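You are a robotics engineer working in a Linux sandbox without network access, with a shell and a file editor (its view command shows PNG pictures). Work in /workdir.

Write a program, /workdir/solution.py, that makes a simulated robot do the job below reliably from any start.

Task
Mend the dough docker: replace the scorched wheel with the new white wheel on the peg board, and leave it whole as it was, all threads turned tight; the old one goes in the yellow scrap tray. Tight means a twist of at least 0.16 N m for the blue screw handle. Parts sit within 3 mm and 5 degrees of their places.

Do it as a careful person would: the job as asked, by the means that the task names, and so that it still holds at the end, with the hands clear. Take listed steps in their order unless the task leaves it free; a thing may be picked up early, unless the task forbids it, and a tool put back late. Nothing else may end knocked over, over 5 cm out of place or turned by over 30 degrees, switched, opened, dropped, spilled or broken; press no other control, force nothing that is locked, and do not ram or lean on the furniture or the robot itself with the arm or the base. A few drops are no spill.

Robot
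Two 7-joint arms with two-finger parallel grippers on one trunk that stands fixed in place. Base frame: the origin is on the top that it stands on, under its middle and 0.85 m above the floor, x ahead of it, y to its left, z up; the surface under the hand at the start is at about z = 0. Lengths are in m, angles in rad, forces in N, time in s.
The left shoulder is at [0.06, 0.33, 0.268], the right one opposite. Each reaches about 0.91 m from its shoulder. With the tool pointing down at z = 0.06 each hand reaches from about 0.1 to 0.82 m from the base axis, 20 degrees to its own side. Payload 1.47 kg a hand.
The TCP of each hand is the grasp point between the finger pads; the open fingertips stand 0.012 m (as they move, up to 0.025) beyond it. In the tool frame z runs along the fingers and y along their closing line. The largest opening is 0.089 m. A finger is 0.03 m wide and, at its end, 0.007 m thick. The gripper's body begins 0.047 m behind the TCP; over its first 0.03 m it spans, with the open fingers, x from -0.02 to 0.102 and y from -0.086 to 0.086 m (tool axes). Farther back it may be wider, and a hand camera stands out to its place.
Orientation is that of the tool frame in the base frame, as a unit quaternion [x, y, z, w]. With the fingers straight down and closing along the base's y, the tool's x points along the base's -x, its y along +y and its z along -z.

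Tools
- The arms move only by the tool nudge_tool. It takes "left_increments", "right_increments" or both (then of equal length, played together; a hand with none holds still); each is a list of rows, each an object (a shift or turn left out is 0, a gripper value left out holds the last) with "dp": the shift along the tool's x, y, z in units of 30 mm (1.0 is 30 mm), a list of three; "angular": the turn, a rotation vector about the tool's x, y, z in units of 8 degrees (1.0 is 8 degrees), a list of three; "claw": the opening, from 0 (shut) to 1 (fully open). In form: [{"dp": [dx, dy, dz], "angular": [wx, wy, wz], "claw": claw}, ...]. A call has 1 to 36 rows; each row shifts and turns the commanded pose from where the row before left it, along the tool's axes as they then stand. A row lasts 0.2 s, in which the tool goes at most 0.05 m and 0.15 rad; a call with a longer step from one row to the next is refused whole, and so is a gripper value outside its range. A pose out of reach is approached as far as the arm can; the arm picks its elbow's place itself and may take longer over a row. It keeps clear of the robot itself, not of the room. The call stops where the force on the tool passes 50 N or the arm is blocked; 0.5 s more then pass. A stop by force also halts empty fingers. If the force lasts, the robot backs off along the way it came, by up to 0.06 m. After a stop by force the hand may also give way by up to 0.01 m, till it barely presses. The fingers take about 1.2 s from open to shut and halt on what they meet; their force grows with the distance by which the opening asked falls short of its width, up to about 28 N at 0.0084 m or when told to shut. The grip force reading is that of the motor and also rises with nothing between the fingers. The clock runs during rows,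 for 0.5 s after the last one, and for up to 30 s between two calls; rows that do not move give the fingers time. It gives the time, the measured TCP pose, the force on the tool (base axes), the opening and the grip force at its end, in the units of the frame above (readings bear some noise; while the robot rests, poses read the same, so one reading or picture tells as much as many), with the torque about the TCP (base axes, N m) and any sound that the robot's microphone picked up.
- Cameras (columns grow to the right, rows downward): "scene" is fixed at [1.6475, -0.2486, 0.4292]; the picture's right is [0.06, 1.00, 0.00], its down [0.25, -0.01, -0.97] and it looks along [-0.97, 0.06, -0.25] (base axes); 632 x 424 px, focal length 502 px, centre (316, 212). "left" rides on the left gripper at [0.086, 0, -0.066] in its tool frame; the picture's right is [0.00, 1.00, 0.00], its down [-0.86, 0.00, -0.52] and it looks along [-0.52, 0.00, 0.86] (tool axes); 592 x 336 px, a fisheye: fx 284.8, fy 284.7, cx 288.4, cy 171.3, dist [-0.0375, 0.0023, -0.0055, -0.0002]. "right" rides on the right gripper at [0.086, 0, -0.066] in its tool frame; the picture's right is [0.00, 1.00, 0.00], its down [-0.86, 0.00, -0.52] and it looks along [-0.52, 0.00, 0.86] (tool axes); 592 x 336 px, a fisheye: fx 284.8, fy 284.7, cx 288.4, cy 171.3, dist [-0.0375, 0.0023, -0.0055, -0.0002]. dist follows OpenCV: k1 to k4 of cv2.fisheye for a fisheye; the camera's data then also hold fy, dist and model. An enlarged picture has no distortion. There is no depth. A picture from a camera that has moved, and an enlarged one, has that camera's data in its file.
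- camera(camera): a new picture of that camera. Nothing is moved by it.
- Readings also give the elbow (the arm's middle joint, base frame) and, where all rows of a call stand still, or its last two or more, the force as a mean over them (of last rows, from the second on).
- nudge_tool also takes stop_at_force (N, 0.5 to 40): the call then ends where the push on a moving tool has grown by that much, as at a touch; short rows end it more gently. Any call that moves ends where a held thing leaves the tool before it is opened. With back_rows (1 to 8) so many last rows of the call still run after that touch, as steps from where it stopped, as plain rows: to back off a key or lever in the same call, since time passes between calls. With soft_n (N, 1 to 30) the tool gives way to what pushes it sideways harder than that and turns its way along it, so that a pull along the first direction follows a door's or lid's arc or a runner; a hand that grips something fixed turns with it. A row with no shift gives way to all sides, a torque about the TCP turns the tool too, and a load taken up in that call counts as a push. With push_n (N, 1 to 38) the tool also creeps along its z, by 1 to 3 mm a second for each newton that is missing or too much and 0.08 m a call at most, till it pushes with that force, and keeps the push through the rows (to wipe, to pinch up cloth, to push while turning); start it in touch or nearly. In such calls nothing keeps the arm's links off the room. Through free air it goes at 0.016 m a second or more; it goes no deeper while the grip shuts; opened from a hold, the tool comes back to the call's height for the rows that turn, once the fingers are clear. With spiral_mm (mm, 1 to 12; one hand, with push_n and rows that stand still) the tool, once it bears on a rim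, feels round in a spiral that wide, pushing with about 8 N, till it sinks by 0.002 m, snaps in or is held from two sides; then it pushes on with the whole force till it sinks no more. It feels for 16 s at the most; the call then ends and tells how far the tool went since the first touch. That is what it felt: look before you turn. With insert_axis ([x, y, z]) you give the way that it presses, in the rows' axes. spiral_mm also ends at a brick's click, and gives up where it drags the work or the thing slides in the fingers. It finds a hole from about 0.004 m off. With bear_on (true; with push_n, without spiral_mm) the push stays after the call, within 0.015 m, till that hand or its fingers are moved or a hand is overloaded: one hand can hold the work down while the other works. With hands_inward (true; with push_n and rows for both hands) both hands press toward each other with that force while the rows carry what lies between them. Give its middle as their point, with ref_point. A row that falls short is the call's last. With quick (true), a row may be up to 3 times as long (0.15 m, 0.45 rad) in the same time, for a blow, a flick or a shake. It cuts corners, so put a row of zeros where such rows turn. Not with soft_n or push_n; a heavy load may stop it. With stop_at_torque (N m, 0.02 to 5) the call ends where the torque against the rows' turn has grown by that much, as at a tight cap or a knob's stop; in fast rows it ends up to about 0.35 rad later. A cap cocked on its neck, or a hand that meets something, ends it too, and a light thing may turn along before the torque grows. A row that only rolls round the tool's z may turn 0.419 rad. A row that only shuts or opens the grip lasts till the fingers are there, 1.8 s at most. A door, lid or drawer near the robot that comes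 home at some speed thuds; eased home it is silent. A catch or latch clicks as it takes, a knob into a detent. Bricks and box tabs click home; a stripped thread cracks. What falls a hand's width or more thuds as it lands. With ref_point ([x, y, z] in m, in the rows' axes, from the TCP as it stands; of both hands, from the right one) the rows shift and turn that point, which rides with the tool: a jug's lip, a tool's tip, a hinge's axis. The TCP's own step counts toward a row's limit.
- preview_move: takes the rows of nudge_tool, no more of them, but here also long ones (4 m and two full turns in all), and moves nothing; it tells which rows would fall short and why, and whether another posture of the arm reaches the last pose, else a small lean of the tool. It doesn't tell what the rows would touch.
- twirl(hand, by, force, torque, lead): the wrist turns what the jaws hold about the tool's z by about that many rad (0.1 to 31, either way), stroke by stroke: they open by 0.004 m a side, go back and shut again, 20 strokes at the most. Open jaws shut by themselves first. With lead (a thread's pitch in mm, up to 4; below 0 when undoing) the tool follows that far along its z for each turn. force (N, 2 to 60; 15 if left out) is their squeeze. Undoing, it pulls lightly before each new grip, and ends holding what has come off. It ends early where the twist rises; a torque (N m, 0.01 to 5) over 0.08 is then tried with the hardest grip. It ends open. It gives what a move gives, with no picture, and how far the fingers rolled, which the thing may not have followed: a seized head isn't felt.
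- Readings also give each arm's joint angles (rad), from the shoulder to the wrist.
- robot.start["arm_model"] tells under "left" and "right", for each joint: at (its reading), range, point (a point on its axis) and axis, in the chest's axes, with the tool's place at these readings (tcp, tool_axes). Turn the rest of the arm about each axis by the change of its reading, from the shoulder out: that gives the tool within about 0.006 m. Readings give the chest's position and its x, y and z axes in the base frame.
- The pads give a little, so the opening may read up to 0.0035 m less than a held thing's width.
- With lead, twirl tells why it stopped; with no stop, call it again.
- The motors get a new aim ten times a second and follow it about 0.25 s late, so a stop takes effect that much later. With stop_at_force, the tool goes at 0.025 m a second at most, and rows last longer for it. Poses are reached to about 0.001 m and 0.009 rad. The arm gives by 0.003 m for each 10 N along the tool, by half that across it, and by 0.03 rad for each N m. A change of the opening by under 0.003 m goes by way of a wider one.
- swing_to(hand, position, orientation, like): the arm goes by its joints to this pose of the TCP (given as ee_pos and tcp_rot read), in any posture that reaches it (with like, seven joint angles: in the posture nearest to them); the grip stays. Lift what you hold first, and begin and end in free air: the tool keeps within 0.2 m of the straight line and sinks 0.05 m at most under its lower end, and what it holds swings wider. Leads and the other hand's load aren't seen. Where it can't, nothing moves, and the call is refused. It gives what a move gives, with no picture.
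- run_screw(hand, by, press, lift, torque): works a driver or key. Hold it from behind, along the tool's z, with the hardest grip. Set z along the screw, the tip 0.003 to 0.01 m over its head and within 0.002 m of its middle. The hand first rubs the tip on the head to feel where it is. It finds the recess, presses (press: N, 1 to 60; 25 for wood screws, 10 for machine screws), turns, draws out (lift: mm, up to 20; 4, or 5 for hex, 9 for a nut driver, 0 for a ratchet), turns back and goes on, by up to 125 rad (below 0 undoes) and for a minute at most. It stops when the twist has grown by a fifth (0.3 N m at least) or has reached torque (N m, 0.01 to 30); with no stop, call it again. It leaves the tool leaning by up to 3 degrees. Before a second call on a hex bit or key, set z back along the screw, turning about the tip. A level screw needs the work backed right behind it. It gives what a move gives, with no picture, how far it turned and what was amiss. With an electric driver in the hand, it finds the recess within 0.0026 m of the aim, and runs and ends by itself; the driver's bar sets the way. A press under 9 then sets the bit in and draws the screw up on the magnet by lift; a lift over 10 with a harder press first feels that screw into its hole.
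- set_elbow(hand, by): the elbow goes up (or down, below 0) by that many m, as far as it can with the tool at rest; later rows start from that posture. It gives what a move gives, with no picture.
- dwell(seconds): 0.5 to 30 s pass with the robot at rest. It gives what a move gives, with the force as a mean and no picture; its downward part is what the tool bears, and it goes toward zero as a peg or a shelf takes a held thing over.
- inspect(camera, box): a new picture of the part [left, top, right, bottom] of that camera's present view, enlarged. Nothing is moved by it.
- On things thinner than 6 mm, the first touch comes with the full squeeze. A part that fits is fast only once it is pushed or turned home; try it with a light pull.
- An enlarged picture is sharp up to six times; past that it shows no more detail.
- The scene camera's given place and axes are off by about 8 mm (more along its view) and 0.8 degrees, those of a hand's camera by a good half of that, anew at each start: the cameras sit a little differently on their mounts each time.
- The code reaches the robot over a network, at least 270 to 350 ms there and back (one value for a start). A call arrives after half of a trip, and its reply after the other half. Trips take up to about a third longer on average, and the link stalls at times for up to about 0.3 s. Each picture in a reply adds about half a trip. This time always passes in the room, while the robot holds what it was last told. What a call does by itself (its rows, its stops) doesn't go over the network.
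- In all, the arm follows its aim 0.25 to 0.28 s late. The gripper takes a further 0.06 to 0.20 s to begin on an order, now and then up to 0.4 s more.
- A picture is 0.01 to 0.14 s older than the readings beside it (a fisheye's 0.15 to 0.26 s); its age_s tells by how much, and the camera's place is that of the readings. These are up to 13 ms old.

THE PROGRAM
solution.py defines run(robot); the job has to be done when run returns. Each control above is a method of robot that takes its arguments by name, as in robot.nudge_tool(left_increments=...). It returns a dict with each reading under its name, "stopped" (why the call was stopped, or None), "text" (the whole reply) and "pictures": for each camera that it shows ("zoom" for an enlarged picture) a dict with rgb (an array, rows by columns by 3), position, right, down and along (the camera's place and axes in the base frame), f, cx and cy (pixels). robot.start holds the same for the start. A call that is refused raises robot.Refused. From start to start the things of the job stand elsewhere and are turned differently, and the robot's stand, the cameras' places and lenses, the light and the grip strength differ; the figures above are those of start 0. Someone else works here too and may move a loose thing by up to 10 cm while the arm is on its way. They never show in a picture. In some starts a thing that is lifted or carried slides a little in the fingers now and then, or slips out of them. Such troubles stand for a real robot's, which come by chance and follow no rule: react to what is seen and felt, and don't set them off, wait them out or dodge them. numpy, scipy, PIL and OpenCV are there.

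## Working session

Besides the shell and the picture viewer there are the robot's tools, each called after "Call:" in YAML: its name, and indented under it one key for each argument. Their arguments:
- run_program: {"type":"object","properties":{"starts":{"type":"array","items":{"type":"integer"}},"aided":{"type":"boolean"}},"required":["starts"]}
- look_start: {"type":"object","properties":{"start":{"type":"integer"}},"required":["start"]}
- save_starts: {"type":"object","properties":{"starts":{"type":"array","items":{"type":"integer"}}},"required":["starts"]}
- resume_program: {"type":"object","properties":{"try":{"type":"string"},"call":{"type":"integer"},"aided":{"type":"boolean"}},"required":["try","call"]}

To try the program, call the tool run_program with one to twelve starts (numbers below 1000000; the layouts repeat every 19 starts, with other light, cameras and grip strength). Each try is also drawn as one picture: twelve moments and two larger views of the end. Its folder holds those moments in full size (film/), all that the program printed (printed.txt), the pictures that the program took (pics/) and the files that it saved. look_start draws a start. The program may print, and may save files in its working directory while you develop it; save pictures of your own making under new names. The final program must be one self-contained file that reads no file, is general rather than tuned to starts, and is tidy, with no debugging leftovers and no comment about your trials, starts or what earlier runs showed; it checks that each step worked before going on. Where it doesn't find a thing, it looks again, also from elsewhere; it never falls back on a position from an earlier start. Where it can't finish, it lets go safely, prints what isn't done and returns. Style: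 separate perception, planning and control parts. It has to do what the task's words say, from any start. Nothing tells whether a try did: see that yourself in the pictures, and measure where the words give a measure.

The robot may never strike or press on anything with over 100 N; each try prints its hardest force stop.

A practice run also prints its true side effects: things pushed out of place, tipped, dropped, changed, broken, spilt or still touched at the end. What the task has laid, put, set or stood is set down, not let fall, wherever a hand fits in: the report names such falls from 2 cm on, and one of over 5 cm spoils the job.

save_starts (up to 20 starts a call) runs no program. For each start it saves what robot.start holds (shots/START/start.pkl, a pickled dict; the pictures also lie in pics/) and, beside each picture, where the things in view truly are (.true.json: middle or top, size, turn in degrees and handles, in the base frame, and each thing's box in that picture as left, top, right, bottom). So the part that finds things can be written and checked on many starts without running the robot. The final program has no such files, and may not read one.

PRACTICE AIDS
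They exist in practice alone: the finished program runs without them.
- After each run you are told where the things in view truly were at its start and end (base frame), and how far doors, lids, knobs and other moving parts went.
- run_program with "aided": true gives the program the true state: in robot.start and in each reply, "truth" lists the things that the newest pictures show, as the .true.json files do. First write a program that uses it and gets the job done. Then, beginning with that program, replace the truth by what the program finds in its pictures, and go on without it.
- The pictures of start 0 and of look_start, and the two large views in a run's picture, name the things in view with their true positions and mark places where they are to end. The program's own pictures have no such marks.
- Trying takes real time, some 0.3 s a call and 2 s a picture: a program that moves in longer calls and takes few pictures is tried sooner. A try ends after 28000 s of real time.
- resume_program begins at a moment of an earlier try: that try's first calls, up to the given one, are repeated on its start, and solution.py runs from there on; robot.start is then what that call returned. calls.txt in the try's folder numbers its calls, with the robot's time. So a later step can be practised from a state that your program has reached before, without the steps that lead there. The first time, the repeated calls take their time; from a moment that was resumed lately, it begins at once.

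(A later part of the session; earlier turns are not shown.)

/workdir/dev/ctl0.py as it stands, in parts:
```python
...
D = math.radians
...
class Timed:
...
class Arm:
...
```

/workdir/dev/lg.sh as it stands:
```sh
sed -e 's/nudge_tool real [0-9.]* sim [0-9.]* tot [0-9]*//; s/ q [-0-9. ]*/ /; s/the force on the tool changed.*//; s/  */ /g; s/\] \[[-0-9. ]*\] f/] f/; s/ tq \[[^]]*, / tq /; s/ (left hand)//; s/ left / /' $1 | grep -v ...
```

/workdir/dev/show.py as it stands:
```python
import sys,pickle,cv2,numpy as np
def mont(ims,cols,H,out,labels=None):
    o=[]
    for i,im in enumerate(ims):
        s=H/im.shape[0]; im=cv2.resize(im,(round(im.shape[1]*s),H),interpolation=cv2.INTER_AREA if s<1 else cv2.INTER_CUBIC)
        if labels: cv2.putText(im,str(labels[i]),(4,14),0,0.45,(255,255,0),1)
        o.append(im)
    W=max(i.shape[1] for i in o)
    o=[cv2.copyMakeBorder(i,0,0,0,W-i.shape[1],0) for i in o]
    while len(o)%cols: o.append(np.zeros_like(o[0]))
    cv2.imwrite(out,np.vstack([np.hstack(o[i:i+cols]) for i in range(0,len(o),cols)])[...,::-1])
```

View /workdir/runs/008_start0/film.png

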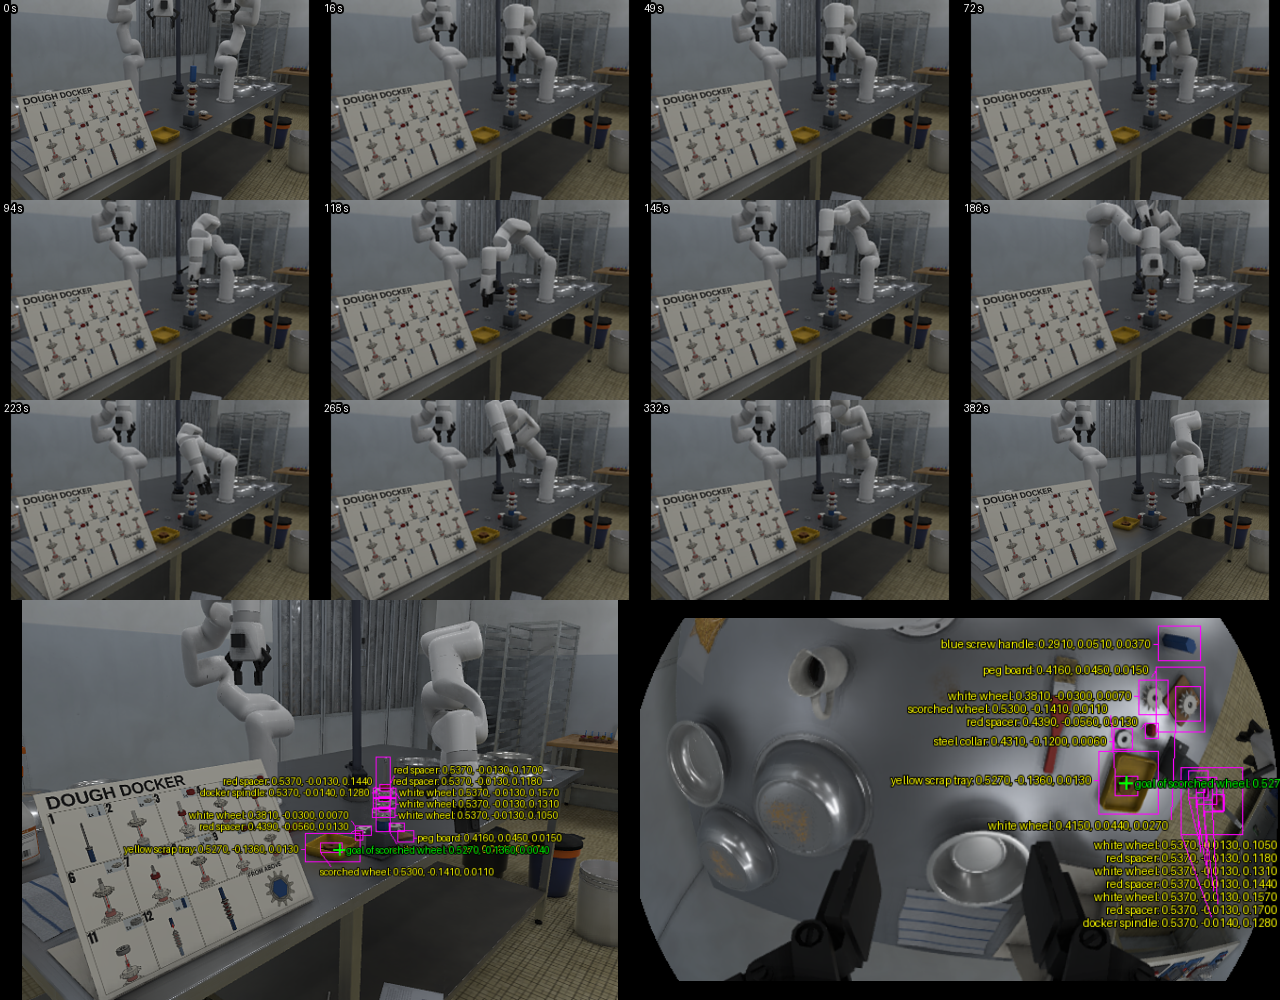

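```bash
cd /workdir; grep -E '^\[(7[0-9]|8[0-9]) ' runs/008_start0/log.txt | cut -c1-330; grep -n -A22 -m1 'settle' runs/008_start0/log.txt | cut -c1-200; python3 - <<'E'
import re,glob
for f in sorted(glob.glob('runs/008_*/log.txt')):
    bad=[]
    for l in open(f):
        m=re.match(r'\[(\d+) .*?\] (\S*) *(left|right) (\[.*?\]) err \[(.*?)\] \[(.*?)\]',l)
        if m:
            e=[abs(float(x)) for x in m[5].split()]; r=[abs(float(x)) for x in m[6].split()]
            if max(e)>9 or max(r)>2: bad.append((m[1],m[2],m[3],m[4],m[5],m[6]))
    print(f,len(bad),bad[:2])
E
```

```text
[71 nudge_tool real 11.4 sim 2.8 tot 707] lift left [ 0.537  -0.0145  0.2852] err [-0.  -0.1 -1.6] [-0.1  0.1  0.1] f [0.2 0.  0.1] tq [-0.03, 0.0, 0.01] w 0.0254 28.0 q 1.326 -1.806  
[73 nudge_tool real 4.3 sim 3.3 tot 714] carry left [ 0.3401 -0.1133  0.2707] err [ 1.000e-01 -3.300e+00  2.359e+02] [-0.1  0.1 -0.2] f [-0.9 -1.2 -0.7] tq [0.09, -0.08, -0.03] w 0.0 22.8 q 1.7 -1.428 stopped in row 9 (left hand): the held thing left the tool; the commanded pose is now the measured one ['heard: thud']
[74 nudge_tool real 3.4 sim 3.3 tot 717] guard left [ 0.3421 -0.1126  0.257 ] err [  2.1  -2.6 236.2] [-0.1  0.1  0.1] f [-1.  -0.4  0.3] tq [0.05, -0.03, 0.0] w 0.0 22.6 q 1.73 -1.433  
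[75 nudge_tool real 3.1 sim 2.7 tot 721] leave left [ 0.3406 -0.1118  0.3383] err [  0.6  -1.8 238.3] [-0.1  0.1  0.1] f [-0.2  0.2 -0.8] tq [-0.03, 0.01, -0.01] w 0.0433 0.1 q 1.513 -1.388  
[78 nudge_tool real 3.1 sim 3.3 tot 727]  left [ 0.3398 -0.112   0.4908] err [   9.8 -172.    60.8] [ 14.4 -17.4  39.7] f [0.3 0.3 0.3] tq [-0.03, 0.01, 0.01] w 0.0889 0.0 q 0.367 -1.255  
[80 nudge_tool real 3.9 sim 3.3 tot 733]  left [0.064  0.0504 0.4806] err [-156.  -309.6   60.6] [ 14.1 -17.4  39.8] f [-0.1  0.3 -0.6] tq [-0.01, -0.01, -0.02] w 0.0889 0.0 q 1.487 -1.22  
[81 nudge_tool real 4.1 sim 3.5 tot 737] settle right [ 0.5302 -0.0127  0.29  ] err [-2.9  1.4 -0.9] [-0.1 -0.1  0.2] f [ 0.  -0.4  0. ] tq [-0.01, 0.02, -0.01] w 0.0738 0.0 q 1.766 -2.461  
[82 nudge_tool real 1.8 sim 1.5 tot 739]  fix right [ 0.5324 -0.0135  0.291 ] err [-3.1  1.8 -0.7] [-0.1 -0.1  0.2] f [-0.2  0.2  0.8] tq [0.02, -0.03, -0.01] w 0.0738 0.1 q 1.758 -2.468  
[83 nudge_tool real 1.8 sim 1.5 tot 741]  fix right [ 0.5346 -0.0137  0.2909] err [-1.5  2.1 -0.7] [-0.1 -0.1  0.2] f [ 0.6 -1.2 -0.2] tq [0.01, 0.03, -0.02] w 0.0738 0.0 q 1.752 -2.471  
[85 nudge_tool real 3.1 sim 2.8 tot 746] settle right [ 0.5307 -0.0142  0.2045] err [-2.4 -0.1 -1.7] [-0.1 -0.1  0.2] f [ 1.4 -0.7 -0.1] tq [0.0, 0.01, 0.01] w 0.0738 0.0 q 1.934 -2.442  
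[86 nudge_tool real 2.0 sim 1.5 tot 748]  fix right [ 0.5337 -0.0143  0.2068] err [-1.4 -0.2 -0.8] [-0.1 -0.1  0.2] f [-0.4 -0.5 -0.3] tq [0.01, -0.03, -0.01] w 0.0738 0.1 q 1.92 -2.449  
[87 nudge_tool real 2.7 sim 1.5 tot 751]  fix right [ 0.5329 -0.0133  0.2067] err [-1.7  0.7 -0.5] [-0.1 -0.1  0.2] f [0.  0.3 0.2] tq [-0.01, 0.02, -0.02] w 0.0738 0.0 q 1.922 -2.445  
[88 nudge_tool real 3.2 sim 2.3 tot 754] guard right [ 0.5337 -0.0136  0.1979] err [-0.9  0.4 -1.3] [-0.1 -0.1  0.2] f [0.  0.2 0.7] tq [0.03, 0.01, 0.02] w 0.0738 0.0 q 1.932 -2.447  
[89 nudge_tool real 9.6 sim 2.2 tot 764] close right [ 0.5337 -0.0136  0.1981] err [-0.9  0.4 -1.1] [-0.1 -0.1  0.2] f [-0.8 -0.3  0.7] tq [0.01, -0.01, -0.01] w 0.0545 26.5 q 1.932 -2.445  
3:[2 nudge_tool real 2.5 sim 2.9 tot 5] settle left [ 0.5366 -0.0142  0.3454] err [-0.8 -0.1  0.4] [0.1 0.  0.2] f [ 0.1 -0.2 -0.5] tq [0.0, -0.01, -0.01] w 0.0434 0.0 q 1.126 -2.391  
4-[3 nudge_tool real 1.9 sim 1.5 tot 7]  fix left [ 0.5375 -0.0141  0.3455] err [-0.5 -0.   0.8] [0.1 0.  0.2] f [-0.4 -0.2  0.7] tq [-0.04, 0.01, 0.02] w 0.0434 0.2 q 1.121 -2.391  
5-clock: 6.6
6-left_ee_pos: [0.5375, -0.0141, 0.3455]
7-left_tcp_rot: [-0.132, 0.991, 0.001, 0.0]
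8-left_contact_force: [-0.4, -0.2, 0.7]
9-left_mean force: [0.07, 0.13, 0.12]
10-left_torque: [-0.04, 0.01, 0.02]
11-left_gripper_width: 0.0434
12-left_finger_force: 0.2
13-left_joint angles: [1.002, 0.487, -0.579, 1.121, 0.258, 1.604, -2.391]
14-left_elbow: [0.1806, 0.1983, 0.5071]
15-right_ee_pos: [0.219, -0.3598, 0.4182]
16-right_tcp_rot: [0.259, 0.966, 0.001, 0.001]
17-right_contact_force: [0.0, -0.5, -0.3]
18-right_mean force: [-0.07, 0.13, -0.1]
19-right_torque: [0.01, -0.02, 0.01]
20-right_gripper_width: 0.0889
21-right_finger_force: 0.1
22-right_joint angles: [0.723, -1.086, -0.288, 2.175, -0.283, 2.018, -2.159]
23-right_elbow: [-0.1066, -0.4964, 0.4494]
24-left joints allow a turn about the tool's z of: [0.698, -5.76]
25-chest position: [-0.0, -0.0001, 0.268]
runs/008_start0/log.txt 47 [('73', 'carry', 'left', '[ 0.3401 -0.1133  0.2707]', ' 1.000e-01 -3.300e+00  2.359e+02', '-0.1  0.1 -0.2'), ('74', 'guard', 'left', '[ 0.3421 -0.1126  0.257 ]', '  2.1  -2.6 236.2', '-0.1  0.1  0.1')]
runs/008_start1/log.txt 1 [('211', 'stroke', 'left', '[ 0.537  -0.0128  0.2912]', ' 1.5  5.6 -1. ', '   0.5    0.2 -108.1')]
runs/008_start11/log.txt 2 [('188', 'seat', 'left', '[ 0.4316 -0.0492  0.3043]', '-0.2  1.3 10.4', '0.2 0.2 0.1'), ('206', 'stroke', 'left', '[ 0.4314 -0.0484  0.2969]', '-0.4  2.1  0.3', ' 1.000e-01  1.000e-01 -1.077e+02')]
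runs/008_start3/log.txt 93 [('45', 'carry', 'left', '[ 0.3847 -0.112   0.2882]', '  4.7   8.  253.8', '-0.1 -0.1 -0.1'), ('46', 'guard', 'left', '[ 0.3838 -0.1102  0.2721]', '  3.8   9.8 251.7', '-0.1  0.1 -0.1')]
runs/008_start4/log.txt 4 [('25', 'carry', 'left', '[0.5438 0.1062 0.3285]', ' 143.8 -103.8  255.5', '   0.2   -1.1 -104.6'), ('26', 'guard', 'left', '[0.5437 0.1046 0.3121]', ' 143.7 -105.4  253.1', ' 1.000e-01 -9.000e-01 -1.047e+02')]
runs/008_start5/log.txt 2 [('97', 'guard', 'right', '[ 0.563  -0.1242  0.0296]', '-0.8 -0.2  9.2', ' 0.  -0.   0.5'), ('198', 'stroke', 'left', '[0.4312 0.0207 0.2907]', '1.2 1.3 0. ', '  -0.     0.3 -110.5')]
runs/008_start8/log.txt 29 [('95', 'carry', 'right', '[ 0.714  -0.0636  0.284 ]', '-25.   25.4 158.1', '0.3 0.2 7.7'), ('97', 'settle', 'right', '[ 0.715  -0.0625  0.2184]', '-24.   26.5 157.5', '0.3 0.1 7.9')]
runs/008_start9/log.txt 1 [('117', 'thread', 'left', '[ 0.4666 -0.0138  0.2369]', ' 1.7  0.8 31.6', '0.1 0.3 0.1')]
```

```bash
cd /workdir; grep -H -E 'left the tool|thud' runs/008_*/log.txt | cut -c1-380; for p in "3 4[1-9]" "8 9[0-9]" "4 2[0-7]" "9 1(3[0-9]|4[0-9]|5[0-9])"; do set -- $p; echo "--- start $1"; bash dev/lg.sh runs/008_start$1/log.txt | grep -E -A1 "^\[$2 " | cut -c1-170 | grep -v '^--' | head -18; done
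```

```text
runs/008_start0/log.txt:[73 nudge_tool real 4.3 sim 3.3 tot 714] carry left [ 0.3401 -0.1133  0.2707] err [ 1.000e-01 -3.300e+00  2.359e+02] [-0.1  0.1 -0.2] f [-0.9 -1.2 -0.7] tq [0.09, -0.08, -0.03] w 0.0 22.8 q 1.7 -1.428 stopped in row 9 (left hand): the held thing left the tool; the commanded pose is now the measured one ['heard: thud']
runs/008_start0/log.txt:[176 nudge_tool real 3.7 sim 1.7 tot 1107] lift left [ 0.4774 -0.2415  0.0337] err [  46.4 -121.5 -252.7] [ -4.7 -19.8  38.1] f [ 0.6 -1.5  0.8] tq [0.02, 0.05, -0.01] w 0.0297 18.8 q 1.229 -0.346 stopped in row 4 (left hand): the held thing left the tool; the commanded pose is now the measured one ['stops so far: 7, the hardest at 76 N']
runs/008_start3/log.txt:[47 nudge_tool real 3.8 sim 2.1 tot 600] leave left [ 0.3829 -0.1093  0.3079] err [  2.9  10.7 207.9] [-0.3 -0.2  0.3] f [ 0.1 -0.2  0.5] tq [-0.03, 0.03, 0.02] w 0.0521 0.0 q 1.478 -0.649  ['heard: thud']
runs/008_start4/log.txt:[25 nudge_tool real 20.5 sim 2.2 tot 487] carry left [0.5438 0.1062 0.3285] err [ 143.8 -103.8  255.5] [   0.2   -1.1 -104.6] f [ 0.2 -0.5  0.5] tq [-0.02, 0.07, 0.0] w 0.0002 18.6 q 1.464 2.204 stopped in row 4 (left hand): the held thing left the tool; the commanded pose is now the measured one 
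runs/008_start9/log.txt:[156 nudge_tool real 5.1 sim 3.2 tot 988] lift left [ 0.3608 -0.1187  0.2866] err [0.8 1.3 0.2] [0.2 0.1 0.2] f [0.3 0.7 0. ] tq [0.01, 0.02, -0.03] w 0.0 16.8 q 1.56 -1.562 stopped in row 10 (left hand): the held thing left the tool; the commanded pose is now the measured one ['heard: thud']
--- start 3
[41 ] close [0.4315 0.0216 0.2415] err [-0.3 -0.3 1.1] f [-0.4 0. 1.6] tq -0.06] w 0.0326 27.6 
 truth steel collar [0.431, 0.021, 0.221] 135.0 0
[43 ] lift [0.4315 0.0215 0.2877] err [-0.3 -0.4 1.3] f [-0.3 -0.2 -0.1] tq 0.01] w 0.0326 28.6 
 truth steel collar [0.431, 0.021, 0.267] 135.0 0
[45 ] carry [ 0.3847 -0.112 0.2882] err [ 4.7 8. 253.8] f [ 0.5 -0.1 -0.6] tq 0.02] w 0.0326 27.7 
[46 ] guard [ 0.3838 -0.1102 0.2721] err [ 3.8 9.8 251.7] f [ 0.3 0.1 -2.3] tq 0.04] w 0.0326 28.0 
[47 ] leave [ 0.3829 -0.1093 0.3079] err [ 2.9 10.7 207.9] f [ 0.1 -0.2 0.5] tq 0.02] w 0.0521 0.0 ['heard: thud']
 truth steel collar [0.329, -0.12, 0.006] 130.0 0
--- start 8
[90 ] guard right [0.6035 0.0562 0.1974] err [-1.3 0.2 -2.3] f [-0.2 0.8 0.4] tq -0.01] w 0.0735 0.0 
[91 ] close right [0.6035 0.0561 0.1978] err [-1.3 0.1 -1.9] f [-0.8 -0.4 0.5] tq 0.0] w 0.0538 26.8 
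 truth scorched wheel [0.608, 0.056, 0.183] 137.0 0
[93 ] lift right [0.6032 0.0561 0.2849] err [-1.6 0.1 -2.8] f [ 0.1 0.1 -0.6] tq -0.02] w 0.0538 27.4 
 truth scorched wheel [0.608, 0.056, 0.27] 137.0 0
[95 ] carry right [ 0.714 -0.0636 0.284 ] err [-25. 25.4 158.1] f [-0.5 0.9 0.1] tq 0.0] w 0.0538 26.9 
[ 0.742 -0.092 0.004]
[97 ] settle right [ 0.715 -0.0625 0.2184] err [-24. 26.5 157.5] f [ 0.7 -0.2 -0.6] tq -0.03] w 0.0538 27.2 
[100 ] right [ 0.7391 -0.0859 0.0449] err [-21.9 30.2 159.1] f [-0.1 0. 0.3] tq -0.03] w 0.0538 27.4 
--- start 4
[20 ] back [0.6074 0.0558 0.2998] err [0.4 0.2 2. ] f [ 0.3 -0.1 -0.1] tq -0.01] w 0.0415 0.1 
[21 ] stroke [0.6076 0.056 0.301 ] err [0.6 0.4 2.2] f [-0.2 0.3 -2.4] tq 0.01] w 0.026 16.8 
[22 ] pull [0.6077 0.0559 0.3046] err [0.7 0.3 1.8] f [ 0.4 -0.4 -5.1] tq 0.03] w 0.026 16.3 
[23 ] lift [0.6078 0.0563 0.326 ] err [0.8 0.7 3.2] f [ 0. 0.2 -5.2] tq -0.03] w 0.026 27.3 
 truth blue screw handle [0.609, 0.055, 0.298] 75.0 0
[25 ] carry [0.5438 0.1062 0.3285] err [ 143.8 -103.8 255.5] f [ 0.2 -0.5 0.5] tq 0.0] w 0.0002 18.6 stopped in row 4: the held thing left the tool; the commanded pose is
[26 ] guard [0.5437 0.1046 0.3121] err [ 143.7 -105.4 253.1] [ 1.000e-01 -9.000e-01 -1.047e+02] f [-0.5 0.4 0.1] tq 0.0] w 0.0002 23.0 
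[27 ] leave [0.5435 0.1073 0.4034] err [ 143.5 -102.7 253.4] [ 1.000e-01 -9.000e-01 -1.047e+02] f [-0.3 -0.3 -0.7] tq -0.03] w 0.0452 0.1 
[28 ] [0.5435 0.1072 0.4033] err [ 143.5 -102.8 253.3] [ 1.000e-01 -9.000e-01 -1.047e+02] f [ 0.5 -0.2 0. ] tq 0.0] w 0.0452 0.1 
--- start 9
[130 ] [ 0.468 -0.013 0.2792] err [ 0.8 1.3 -0.2] f [-1.2 0.6 0.1] tq 0.02] w 0.0251 27.9 
[131 ] thread [ 0.4673 -0.0129 0.2216] err [ 0.1 1.4 -0.4] f [-0.7 -0.3 0.2] tq -0.02] w 0.0251 27.4 
[132 ] guard [ 0.4676 -0.0131 0.216 ] err [0.4 1.2 4. ] f [ 0. -0.4 1.3] tq 0.02] w 0.0251 27.8 stopped in row 9: 
[133 ] leave [ 0.4673 -0.014 0.291 ] err [0.1 0.3 1. ] f [-0.3 -0.2 -0.3] tq -0.01] w 0.0432 0.1 
 truth red spacer [0.467, -0.014, 0.195] 137.0 0
[135 ] [0.3201 0.0226 0.1007] err [0.1 2.6 0.7] f [-0.2 0. 0.2] tq -0.02] w 0.0722 0.0 
 truth white wheel [0.321, 0.02, 0.007] 138.0 0
[137 ] settle [0.3206 0.023 0.0247] err [-0.4 3. 0.8] f [ 0.9 -0.5 0.4] tq 0.01] w 0.0722 0.0 
 truth white wheel [0.321, 0.02, 0.007] 138.0 0
[140 ] close [0.3206 0.0196 0.0239] err [-0.7 2. 0.6] f [-0.9 0. -0.7] tq 0.01] w 0.0544 26.9 
[141 ] lift [0.3234 0.0224 0.2854] err [2.4 2.4 1.5] f [ 0.3 -1.2 -1.2] tq 0.01] w 0.0544 27.5 
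[142 ] settle [ 0.4685 -0.0138 0.2766] err [ 1.8 0.3 -0.3] f [0. 0.9 0.7] tq 0.03] w 0.0544 27.5 
 truth white wheel [0.467, -0.014, 0.26] 135.0 0
[145 ] thread [ 0.4659 -0.0137 0.2323] err [0.7 0.7 1.2] f [ 0. 0.2 -0.3] tq -0.02] w 0.0544 27.9 
[146 ] guard [ 0.4665 -0.0131 0.2253] err [1.3 1.3 4.2] f [ 0.1 -0.2 0. ] tq -0.03] w 0.0544 27.8 stopped in row 9: 
[147 ] leave [ 0.4653 -0.0123 0.2905] err [0.1 2.1 0.5] f [ 1.3 0.2 -0.2] tq 0.0] w 0.0721 0.0 
 truth white wheel [0.466, -0.014, 0.208] 136.0 0
[149 ] [ 0.3616 -0.1185 0.1008] err [1.6 1.5 0.8] f [0. 0.1 0.3] tq 0.0] w 0.0519 0.0 
```

```bash
cd /workdir; grep -E '^\[4[3-7] ' runs/008_start3/log.txt | cut -c1-300; grep -E '^\[9[3-9] ' runs/008_start8/log.txt | cut -c1-300; sed -n 43,47p runs/008_start3/calls.txt; cat runs/008_start3/printed.txt | head; head -1 runs/008_start3/log.txt; sed -n 24,30p runs/008_start3/log.txt | cut -c1-200; grep -E '^\[(5[7-9]|7[0-3]) ' runs/008_start3/log.txt | cut -c1-300
```

```text
[43 nudge_tool real 10.1 sim 2.4 tot 584] lift left [0.4315 0.0215 0.2877] err [-0.3 -0.4  1.3] [0.1 0.1 0.1] f [-0.3 -0.2 -0.1] tq [0.01, 0.06, 0.01] w 0.0326 28.6 q 1.843 -1.189  
[45 nudge_tool real 4.2 sim 2.7 tot 591] carry left [ 0.3847 -0.112   0.2882] err [  4.7   8.  253.8] [-0.1 -0.1 -0.1] f [ 0.5 -0.1 -0.6] tq [0.02, 0.04, 0.02] w 0.0326 27.7 q 1.518 -0.682  
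[46 nudge_tool real 5.5 sim 3.3 tot 596] guard left [ 0.3838 -0.1102  0.2721] err [  3.8   9.8 251.7] [-0.1  0.1 -0.1] f [ 0.3  0.1 -2.3] tq [0.01, 0.03, 0.04] w 0.0326 28.0 q 1.569 -0.672  
[47 nudge_tool real 3.8 sim 2.1 tot 600] leave left [ 0.3829 -0.1093  0.3079] err [  2.9  10.7 207.9] [-0.3 -0.2  0.3] f [ 0.1 -0.2  0.5] tq [-0.03, 0.03, 0.02] w 0.0521 0.0 q 1.478 -0.649  ['heard: thud']
[93 nudge_tool real 10.7 sim 3.1 tot 766] lift right [0.6032 0.0561 0.2849] err [-1.6  0.1 -2.8] [ 0.2  0.2 -0.1] f [ 0.1  0.1 -0.6] tq [0.0, -0.03, -0.02] w 0.0538 27.4 q 1.244 -2.562  
[95 nudge_tool real 5.0 sim 2.7 tot 774] carry right [ 0.714  -0.0636  0.284 ] err [-25.   25.4 158.1] [0.3 0.2 7.7] f [-0.5  0.9  0.1] tq [0.01, 0.0, 0.0] w 0.0538 26.9 q 0.379 -2.131  
[97 nudge_tool real 4.0 sim 2.3 tot 780] settle right [ 0.715  -0.0625  0.2184] err [-24.   26.5 157.5] [0.3 0.1 7.9] f [ 0.7 -0.2 -0.6] tq [-0.06, 0.0, -0.03] w 0.0538 27.2 q 0.911 -2.091  
[98 nudge_tool real 3.7 sim 1.9 tot 784]  fix right [ 0.7354 -0.0815  0.0936] err [-22.8  28.7 158.6] [0.3 0.1 7.9] f [ 1.1  0.  -0.8] tq [0.01, -0.03, 0.02] w 0.0538 27.6 q 1.056 -2.086  
[99 nudge_tool real 3.1 sim 1.5 tot 787]  fix right [ 0.7394 -0.0862  0.0677] err [-21.6  29.9 158.9] [0.3 0.1 7.9] f [ 0.1  0.7 -0.7] tq [-0.02, -0.01, 0.02] w 0.0538 27.6 q 1.059 -2.107  
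43 113.5 s nudge_tool
44 113.9 s inspect
45 116.2 s nudge_tool
46 119.5 s nudge_tool
47 121.6 s nudge_tool
[221 inspect real 1.8 sim 0.0 tot 1881]
{'collar': array([ 0.38, -0.12]), 'wheel': array([ 0.31, -0.07]), 'spacer': array([ 0.24, -0.01]), 'handle': array([0.3 , 0.19])}
right_elbow: [-0.0929, -0.5123, 0.4458]
left joints allow a turn about the tool's z of: [0.873, -5.236]
chest position: [-0.0, 0.0, 0.268]
chest axes: [[1.0, 0.0, 0.0], [0.0, 1.0, 0.0], [0.0, 0.0, 1.0]]
y0 14.999999999999998
[5 nudge_tool real 1.1 sim 1.1 tot 10]  left [0.4307 0.0223 0.3455] err [-0.3 -0.4 -0.9] [-0.1 -0.  -0.1] f [ 0.  -0.2  0.3] tq [-0.01, 0.01, -0.03] w 0.0438 0.0 q 1.691 -2.19  
[6 nudge_tool real 1.7 sim 1.8 tot 11] settle left [0.4301 0.0206 0.2904] err [-1.2 -0.6 -1.6] [-0.1  0.1 -0.1] f [-0.2 -0.7 -0.3] tq [0.02, -0.01, -0.03] w 0.0438 0.1 q 1.848 -2.187  
[57 nudge_tool real 2.0 sim 1.5 tot 620]  fix left [0.4317 0.0214 0.2259] err [ 5.7 10.7 22.4] [-0.5 -0.3  0.3] f [-1.3 -0.3  0. ] tq [0.01, 0.01, 0.0] w 0.0724 0.0 q 1.932 -0.761  
[58 nudge_tool real 8.3 sim 2.3 tot 628] close left [0.4317 0.0213 0.2261] err [ 5.7 10.6 22.6] [-0.5 -0.3  0.3] f [-0.7  0.2  1. ] tq [0.0, -0.01, -0.02] w 0.0545 27.8 q 1.932 -0.761  
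[70 nudge_tool real 1.6 sim 1.5 tot 664]  fix left [0.4323 0.0218 0.2919] err [ 6.9 12.9 21.9] [-0.8 -0.2  0.3] f [-0.7  0.3  0.2] tq [0.02, -0.01, 0.0] w 0.0436 0.0 q 1.794 -0.806  
[72 nudge_tool real 1.9 sim 2.5 tot 668] settle left [0.4382 0.0334 0.2376] err [ 6.9 12.2 21.6] [-0.7 -0.1  0.4] f [ 0.7 -0.2  0.2] tq [0.02, 0.0, -0.02] w 0.0436 0.1 q 1.92 -0.789  
[73 nudge_tool real 1.3 sim 1.5 tot 670]  fix left [0.4321 0.0227 0.2208] err [ 6.3 11.2 22. ] [-0.7 -0.1  0.4] f [-0.6 -0.1  0.5] tq [0.01, 0.01, -0.01] w 0.0436 0.0 q 1.944 -0.759  
```

View /workdir/runs/008_start3/film.png

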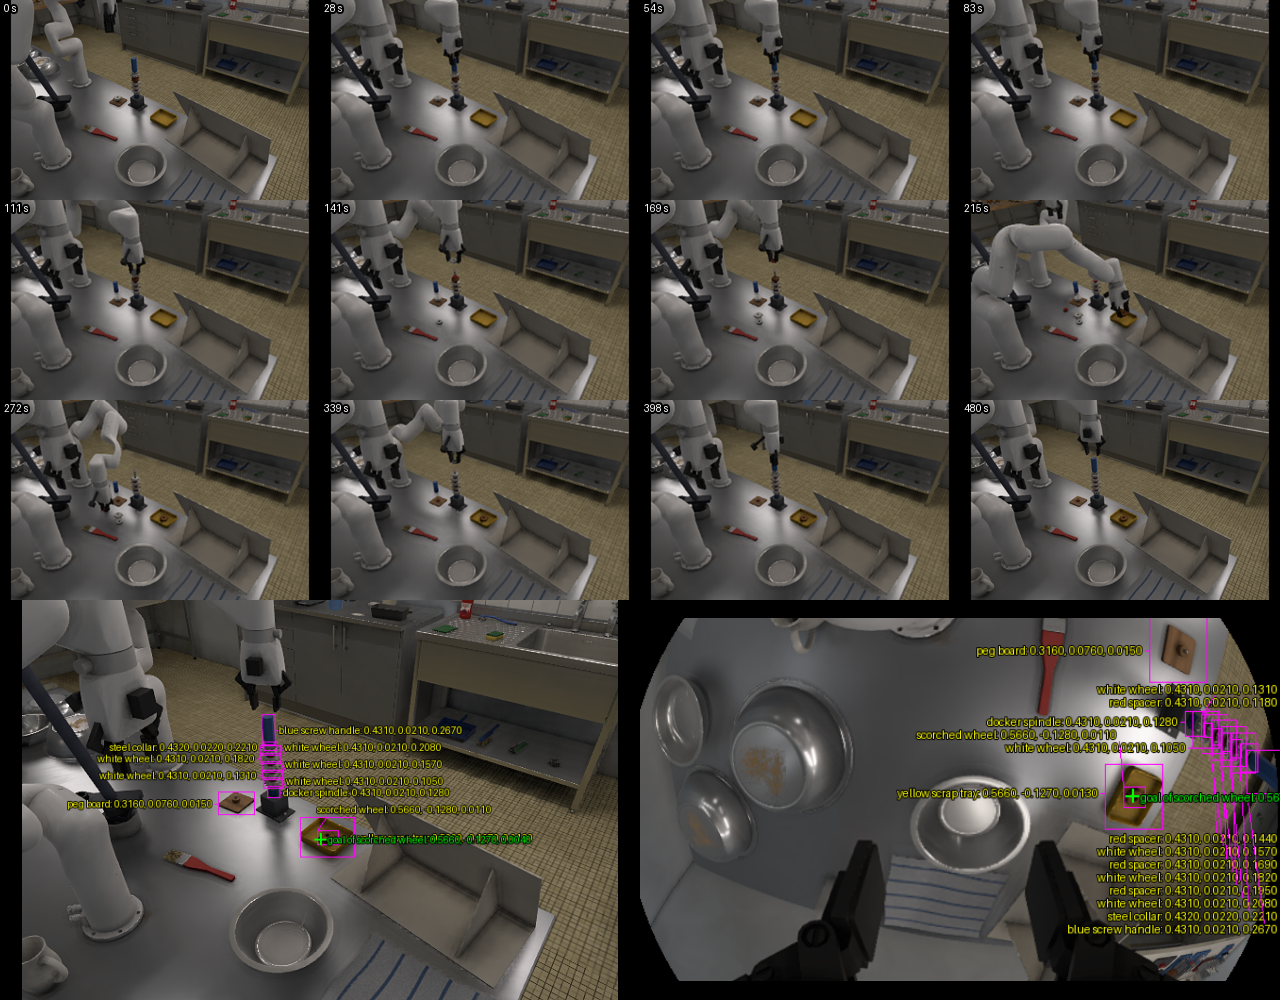

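```bash
cd /workdir; cat > dev/e5.py <<'E'
def run(robot):
    robot = Timed(robot)
    L = Arm(robot,'left', D(60))
    L.cp = np.array([0.4318,0.0219,0.2864])
    print(L.q)
    cp=L.cp.copy()
    rows = L.rows([0.38,-0.12,L.cp[2]],step=0.035)+L.rows([0.38,-0.12,0.0344],step=0.035)+[{}]
    r = robot.preview_move(left_increments=rows); print({k:v for k,v in r.items() if k not in('pictures','truth')})
    r = L.run(rows,'carry')
    print({k:v for k,v in r.items() if k not in('pictures','truth','text')}); print([l for l in r['text'].split('\n') if not l.startswith(('left_','right_'))])
    L.cp = L.p.copy()
    rows = L.rows([0.38,-0.12,L.cp[2]],step=0.035)+L.rows([0.38,-0.12,0.1],step=0.035)+[{}]
    r = L.run(rows,'carry')
    print([l for l in r['text'].split('\n') if not l.startswith(('left_','right_'))], L.q)
E
cat dev/ctl0.py dev/e5.py > solution.py; python3 - <<'E'
import pickle
s=pickle.load(open('/workdir/shots/3/start.pkl','rb'))
print(s.keys()); 
import pprint; pprint.pprint(s['arm_model']['left'],width=200)
print(s['text'][:1500])
E
```

```text
dict_keys(['stopped', 'text', 'clock', 'left_ee_pos', 'left_tcp_rot', 'left_contact_force', 'left_torque', 'left_gripper_width', 'left_finger_force', 'left_joint angles', 'left_elbow', 'right_ee_pos', 'right_tcp_rot', 'right_contact_force', 'right_torque', 'right_gripper_width', 'right_finger_force', 'right_joint angles', 'right_elbow', 'chest position', 'chest axes', 'pictures', 'arm_model'])
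{'at': [0.89884, -0.41382, -0.28274, 1.64602, -0.11851, 1.89246, -2.54015],
 'axis': [[0.0, 0.0, -1.0], [0.7827, 0.6225, 0.0], [0.2503, -0.3147, -0.9156], [0.5926, 0.7976, -0.1122], [-0.7823, 0.5367, -0.3162], [0.5658, 0.8246, 0.0], [0.0, 0.0, 1.0]],
 'point': [[0.06, 0.33, 0.0], [0.06, 0.33, 0.0], [-0.0133, 0.4222, 0.2683], [0.0269, 0.3952, 0.2886], [0.2799, 0.2327, 0.4699], [0.2799, 0.2327, 0.4699], [0.3426, 0.1897, 0.3729]],
 'range': [[-3.05433, 3.05433], [-2.02458, 2.05949], [-3.05433, 3.05433], [-0.05236, 3.15905], [-3.05433, 3.05433], [-1.65806, 3.10669], [-3.05433, 3.05433]],
 'slides': [False, False, False, False, False, False, False],
 'tcp': [0.3426, 0.1897, 0.2231],
 'tool_axes': [[-1.0, -0.0001, 0.0], [-0.0001, 1.0, 0.0], [0.0, 0.0, -1.0]]}
clock: 0.0
left_ee_pos: [0.3427, 0.1897, 0.491]
left_tcp_rot: [0.0, 1.0, 0.0, 0.0]
left_contact_force: [0.3, 0.5, 0.2]
left_torque: [-0.01, -0.01, 0.0]
left_gripper_width: 0.0889
left_finger_force: 0.1
left_joint angles: [0.899, -0.414, -0.283, 1.646, -0.119, 1.892, -2.539]
left_elbow: [0.0272, 0.3974, 0.5612]
right_ee_pos: [0.3566, -0.1617, 0.5269]
right_tcp_rot: [0.0, 1.0, 0.0, 0.0]
right_contact_force: [-0.4, -0.7, 0.4]
right_torque: [-0.01, 0.02, 0.01]
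right_gripper_width: 0.0888
right_finger_force: 0.1
right_joint angles: [1.15, -0.274, -0.457, 1.391, -0.131, 1.995, -2.489]
right_elbow: [0.0682, -0.3689, 0.5612]
chest position: [-0.0, 0.0, 0.268]
chest axes: [[1.0, 0.0, 0.0], [0.0, 1.0, 0.0], [0.0, 0.0, 1.0]]
```

Call:
resume_program:
  try: "008_start3"
  call: 44

```text
start 3: the program ran to its end; ended at 115 s after 3 calls; force stops 0; side effects: docker collar is still touched; picture: runs/009_start3/film.png
truly, at the start (base frame, m): white wheel middle [0.431, 0.021, 0.105], turned 135.0 degrees; white wheel middle [0.431, 0.021, 0.131], turned 135.0 degrees; white wheel middle [0.431, 0.021, 0.157], turned 135.0 degrees; white wheel middle [0.316, 0.076, 0.027], turned 142.0 degrees; white wheel middle [0.431, 0.021, 0.208], turned 135.0 degrees; steel collar middle [0.431, 0.021, 0.221], turned 135.0 degrees; blue screw handle middle [0.431, 0.021, 0.267], turned 135.0 degrees; scorched wheel middle [0.431, 0.021, 0.182], turned 135.0 degrees; docker scrap top [0.566, -0.127, 0.004], turned 135.0 degrees
truly, at the end (base frame, m): white wheel middle [0.431, 0.021, 0.105], turned 136.0 degrees; red spacer middle [0.431, 0.021, 0.118], turned 136.0 degrees; white wheel middle [0.431, 0.021, 0.131], turned 136.0 degrees; red spacer middle [0.431, 0.021, 0.144], turned 136.0 degrees; white wheel middle [0.431, 0.021, 0.157], turned 136.0 degrees; red spacer middle [0.431, 0.021, 0.169], turned 136.0 degrees; white wheel middle [0.316, 0.076, 0.027], turned 142.0 degrees; red spacer middle [0.431, 0.021, 0.195], turned 136.0 degrees; white wheel middle [0.431, 0.021, 0.208], turned 136.0 degrees; steel collar middle [0.385, -0.113, 0.268], turned 136.0 degrees; blue screw handle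 middle [0.3, 0.188, 0.037], turned 120.0 degrees; scorched wheel middle [0.431, 0.021, 0.182], turned 136.0 degrees; docker scrap top [0.566, -0.127, 0.004], turned 135.0 degrees; docker spindle middle [0.431, 0.021, 0.128], turned 136.0 degrees; pastry brush middle [0.233, -0.191, 0.005], turned 147.0 degrees; yellow scrap tray middle [0.566, -0.127, 0.013], turned 135.0 degrees

{'stopped': None, 'text': 'left hand would fall short: row 5 (row 5: joint 1 at its end (1 is at the shoulder); short by 0.011 m and 0.0 rad; another posture of the arm reaches the last pose)', 'left hand would fall short': 'row 5 (row 5: joint 1 at its end (1 is at the shoulder); short by 0.011 m and 0.0 rad; another posture of the arm reaches the last pose)'}
[2 nudge_tool real 7.3 sim 2.8 tot 9] carry left [ 0.384  -0.1118  0.2879] err [  4.    8.2 253.5] [-0.   0.   0.1] f [-0.2  0.3  0.1] tq [0.0, 0.0, -0.01] w 0.0328 27.7 q 1.517 -0.661  
{'stopped': None, 'clock': 113.9, 'left_ee_pos': [0.384, -0.1118, 0.2879], 'left_tcp_rot': [-0.501, 0.866, 0.0, 0.0], 'left_contact_force': [-0.2, 0.3, 0.1], 'left_torque': [0.0, 0.0, -0.01], 'left_gripper_width': 0.0328, 'left_finger_force': 27.7, 'left_joint angles': [3.063, -0.784, -1.602, 1.517, -0.785, 1.588, -0.661], 'left_elbow': [0.2699, 0.2943, 0.4723], 'left hand out of reach, approached as far as the arm can': 'row 5 (row 5: joint 1 at its end (1 is at the shoulder); short by 0.011 m and 0.0 rad)', 'right_ee_pos': [0.2199, -0.3598, 0.4202], 'right_tcp_rot': [0.259, 0.966, 0.0, 0.0], 'right_contact_force': [0.3, 0.6, -0.2], 'right_torque': [-0.01, 0.03, 0.02], 'right_gripper_width': 0.0888, 'right_finger_force': 0.1, 'right_joint angles': [0.808, -1.098, -0.307, 2.159, -0.305, 2.042, -2.096], 'right_elbow': [-0.0932, -0.5143, 0.4438], "left joints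 allow a turn about the tool's z of": [2.443, -3.665], 'chest position': [-0.0, 0.0, 0.268], 'chest axes': [[1.0, 0.0, 0.0], [0.0, 1.0, 0.0], [0.0, 0.0, 1.0]]}
['clock: 113.9', 'left hand out of reach, approached as far as the arm can: row 5 (row 5: joint 1 at its end (1 is at the shoulder); short by 0.011 m and 0.0 rad)', "left joints allow a turn about the tool's z of: [2.443, -3.665]", 'chest position: [-0.0, 0.0, 0.268]', 'chest axes: [[1.0, 0.0, 0.0], [0.0, 1.0, 0.0], [0.0, 0.0, 1.0]]']
[3 nudge_tool real 3.4 sim 1.1 tot 13] carry left [ 0.3849 -0.1119  0.2889] err [  4.9   8.1 188.9] [-0.   0.   0.1] f [ 0.4  0.5 -0.9] tq [-0.01, 0.03, -0.01] w 0.0328 28.2 q 1.515 -0.677  
['clock: 115.0', 'left hand out of reach, approached as far as the arm can: row 1 (row 1: joint 1 at its end (1 is at the shoulder); short by 0.009 m and 0.0 rad)', "left joints allow a turn about the tool's z of: [2.443, -3.665]", 'chest position: [-0.0, 0.0, 0.268]', 'chest axes: [[1.0, 0.0, 0.0], [0.0, 1.0, 0.0], [0.0, 0.0, 1.0]]'] [3.065, -0.761, -1.625, 1.515, -0.761, 1.574, -0.677]
```

```bash
cd /workdir; python3 - <<'E'
import pickle,sys
sys.path.insert(0,'dev')
from show import mont
ims=[];lab=[]
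for s in (1,5,11):
    L=pickle.load(open(f'runs/008_start{s}/log.pkl','rb'))
    if s==1: print([(e['tag'],e['pic']['rgb'].shape[:2]) for e in L])
    for t in ('table_collar','table_wheel','table_spacer','table_handle','between_new','over_collar','over_wheel','over_spacer'):
        e=[e for e in L if e['tag']==t][0]; ims.append(e['pic']['rgb']); lab.append(f'{s} {t}')
mont(ims,8,235,'tmp/m.png',lab)
E
```

```text
[('hand_handle', (592, 592)), ('table_handle_full', (336, 592)), ('table_handle', (592, 592)), ('stack_collar', (592, 592)), ('gripped_collar', (592, 592)), ('hand_collar', (592, 592)), ('table_collar_full', (336, 592)), ('table_collar', (592, 592)), ('stack_wheel', (592, 592)), ('gripped_wheel', (592, 592)), ('hand_wheel', (592, 592)), ('table_wheel_full', (336, 592)), ('table_wheel', (592, 592)), ('stack_spacer', (592, 592)), ('gripped_spacer', (592, 592)), ('hand_spacer', (592, 592)), ('table_spacer_full', (336, 592)), ('table_spacer', (592, 592)), ('overview', (336, 592)), ('stack_scorched', (592, 592)), ('gripped_scorched', (592, 592)), ('hand_scorched', (592, 592)), ('tray_full', (336, 592)), ('tray_done', (336, 592)), ('again_new_full', (336, 592)), ('between_new', (592, 592)), ('over_new', (592, 592)), ('done_new', (592, 592)), ('again_spacer_full', (336, 592)), ('between_spacer', (592, 592)), ('over_spacer', (592, 592)), ('done_spacer', (592, 592)), ('again_wheel_full', (336, 592)), ('between_wheel', (592, 592)), ('over_wheel', (592, 592)), ('done_wheel', (592, 592)), ('again_collar_full', (336, 592)), ('between_collar', (592, 592)), ('over_collar', (592, 592)), ('done_collar', (592, 592)), ('again_handle_full', (336, 592)), ('between_handle', (592, 592)), ('over_handle', (592, 592)), ('done_handle', (592, 592))]
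```

View /workdir/tmp/m.png

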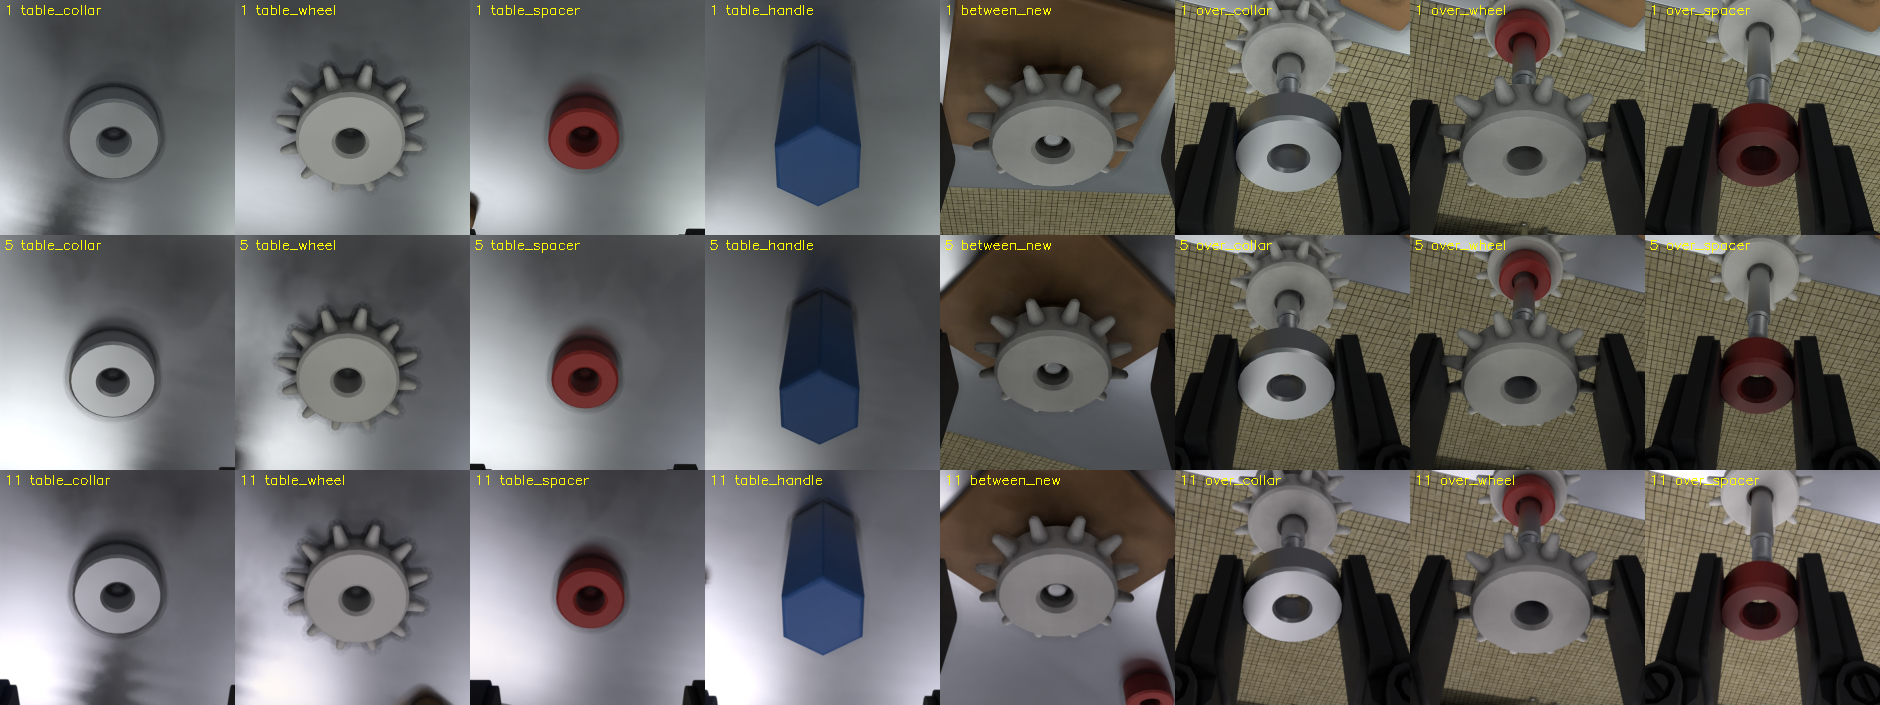

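```bash
cd /workdir; python3 - <<'E'
import pickle,sys,pprint
sys.path.insert(0,'dev')
from show import mont
s=pickle.load(open('/workdir/shots/3/start.pkl','rb'))
pprint.pprint(s['arm_model']['right'],width=200)
p=s['pictures']['left']; print({k:v for k,v in p.items() if k!='rgb'})
ims=[];lab=[]
for s in (1,5):
    L=pickle.load(open(f'runs/008_start{s}/log.pkl','rb'))
    for t in ('hand_handle','between_handle','over_handle','done_handle','stack_collar','stack_scorched','gripped_scorched','done_new'):
        e=[e for e in L if e['tag']==t][0]; ims.append(e['pic']['rgb']); lab.append(f'{s} {t}')
mont(ims,8,235,'tmp/m.png',lab)
ims=[];lab=[]
for s in (1,5):
    L=pickle.load(open(f'runs/008_start{s}/log.pkl','rb'))
    for t in ('overview','tray_full','tray_done'):
        e=[e for e in L if e['tag']==t][0]; ims.append(e['pic']['rgb']); lab.append(f'{s} {t}')
mont(ims,3,336,'tmp/m2.png',lab)
L=pickle.load(open(f'runs/006_start7/log.pkl','rb')); print([(e['tag'],e['arm']) for e in L]); print({k:v for k,v in L[-3]['pic'].items() if k!='rgb'})
E
```

```text
{'at': [1.15, -0.27332, -0.45745, 1.39015, -0.13107, 1.99456, -2.48832],
 'axis': [[0.0, 0.0, 1.0], [-0.9127, 0.4085, 0.0], [-0.1103, -0.2464, 0.9629], [-0.6452, 0.7547, 0.1192], [0.7239, 0.5539, 0.4112], [-0.6077, 0.7942, 0.0001], [-0.0001, 0.0001, -1.0]],
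 'point': [[0.06, -0.33, 0.0], [0.06, -0.33, 0.0], [0.0277, -0.4022, 0.2822], [0.0674, -0.3703, 0.2949], [0.2964, -0.2078, 0.5057], [0.2964, -0.2078, 0.5057], [0.3568, -0.1616, 0.4087]],
 'range': [[-3.05433, 3.05433], [-2.02458, 2.05949], [-3.05433, 3.05433], [-0.05236, 3.15905], [-3.05433, 3.05433], [-1.65806, 3.10669], [-3.05433, 3.05433]],
 'slides': [False, False, False, False, False, False, False],
 'tcp': [0.3567, -0.1616, 0.2589],
 'tool_axes': [[-1.0, 0.0, 0.0001], [0.0, 1.0, 0.0001], [-0.0001, 0.0001, -1.0]]}
{'position': array([0.2569, 0.1891, 0.558 ]), 'right': array([-4.0e-04,  1.0e+00,  1.1e-03]), 'down': array([ 8.561e-01, -2.000e-04,  5.168e-01]), 'along': array([ 0.5168,  0.0011, -0.8561]), 'f': 284.8, 'cx': 288.4, 'cy': 171.3, 'fy': 284.7, 'dist': array([-0.0375,  0.0023, -0.0055, -0.0002]), 'model': 'fisheye', 'age_s': 0.183}
[('start', 'scene'), ('start', 'right'), ('start', 'left'), ('overview', 'left'), ('calib_full', 'left'), ('calib', 'left'), ('calib_full', 'left'), ('calib', 'left'), ('calib_full', 'left'), ('calib', 'left'), ('calib_full', 'left'), ('calib', 'left'), ('peg_full', 'left'), ('peg', 'left'), ('calib_full', 'right'), ('calib', 'right'), ('calib_full', 'right'), ('calib', 'right'), ('tray_full', 'right'), ('tray_near', 'right'), ('scene', 'scene')]
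{'position': array([ 0.3957, -0.1304,  0.3726]), 'right': array([0.1731, 0.9849, 0.0014]), 'down': array([ 0.685 , -0.1214,  0.7184]), 'along': array([ 0.7077, -0.1234, -0.6956]), 'f': 284.8, 'cx': 288.4, 'cy': 171.3, 'fy': 284.7, 'dist': array([-0.0375,  0.0023, -0.0055, -0.0002]), 'model': 'fisheye', 'age_s': 0.24}
```

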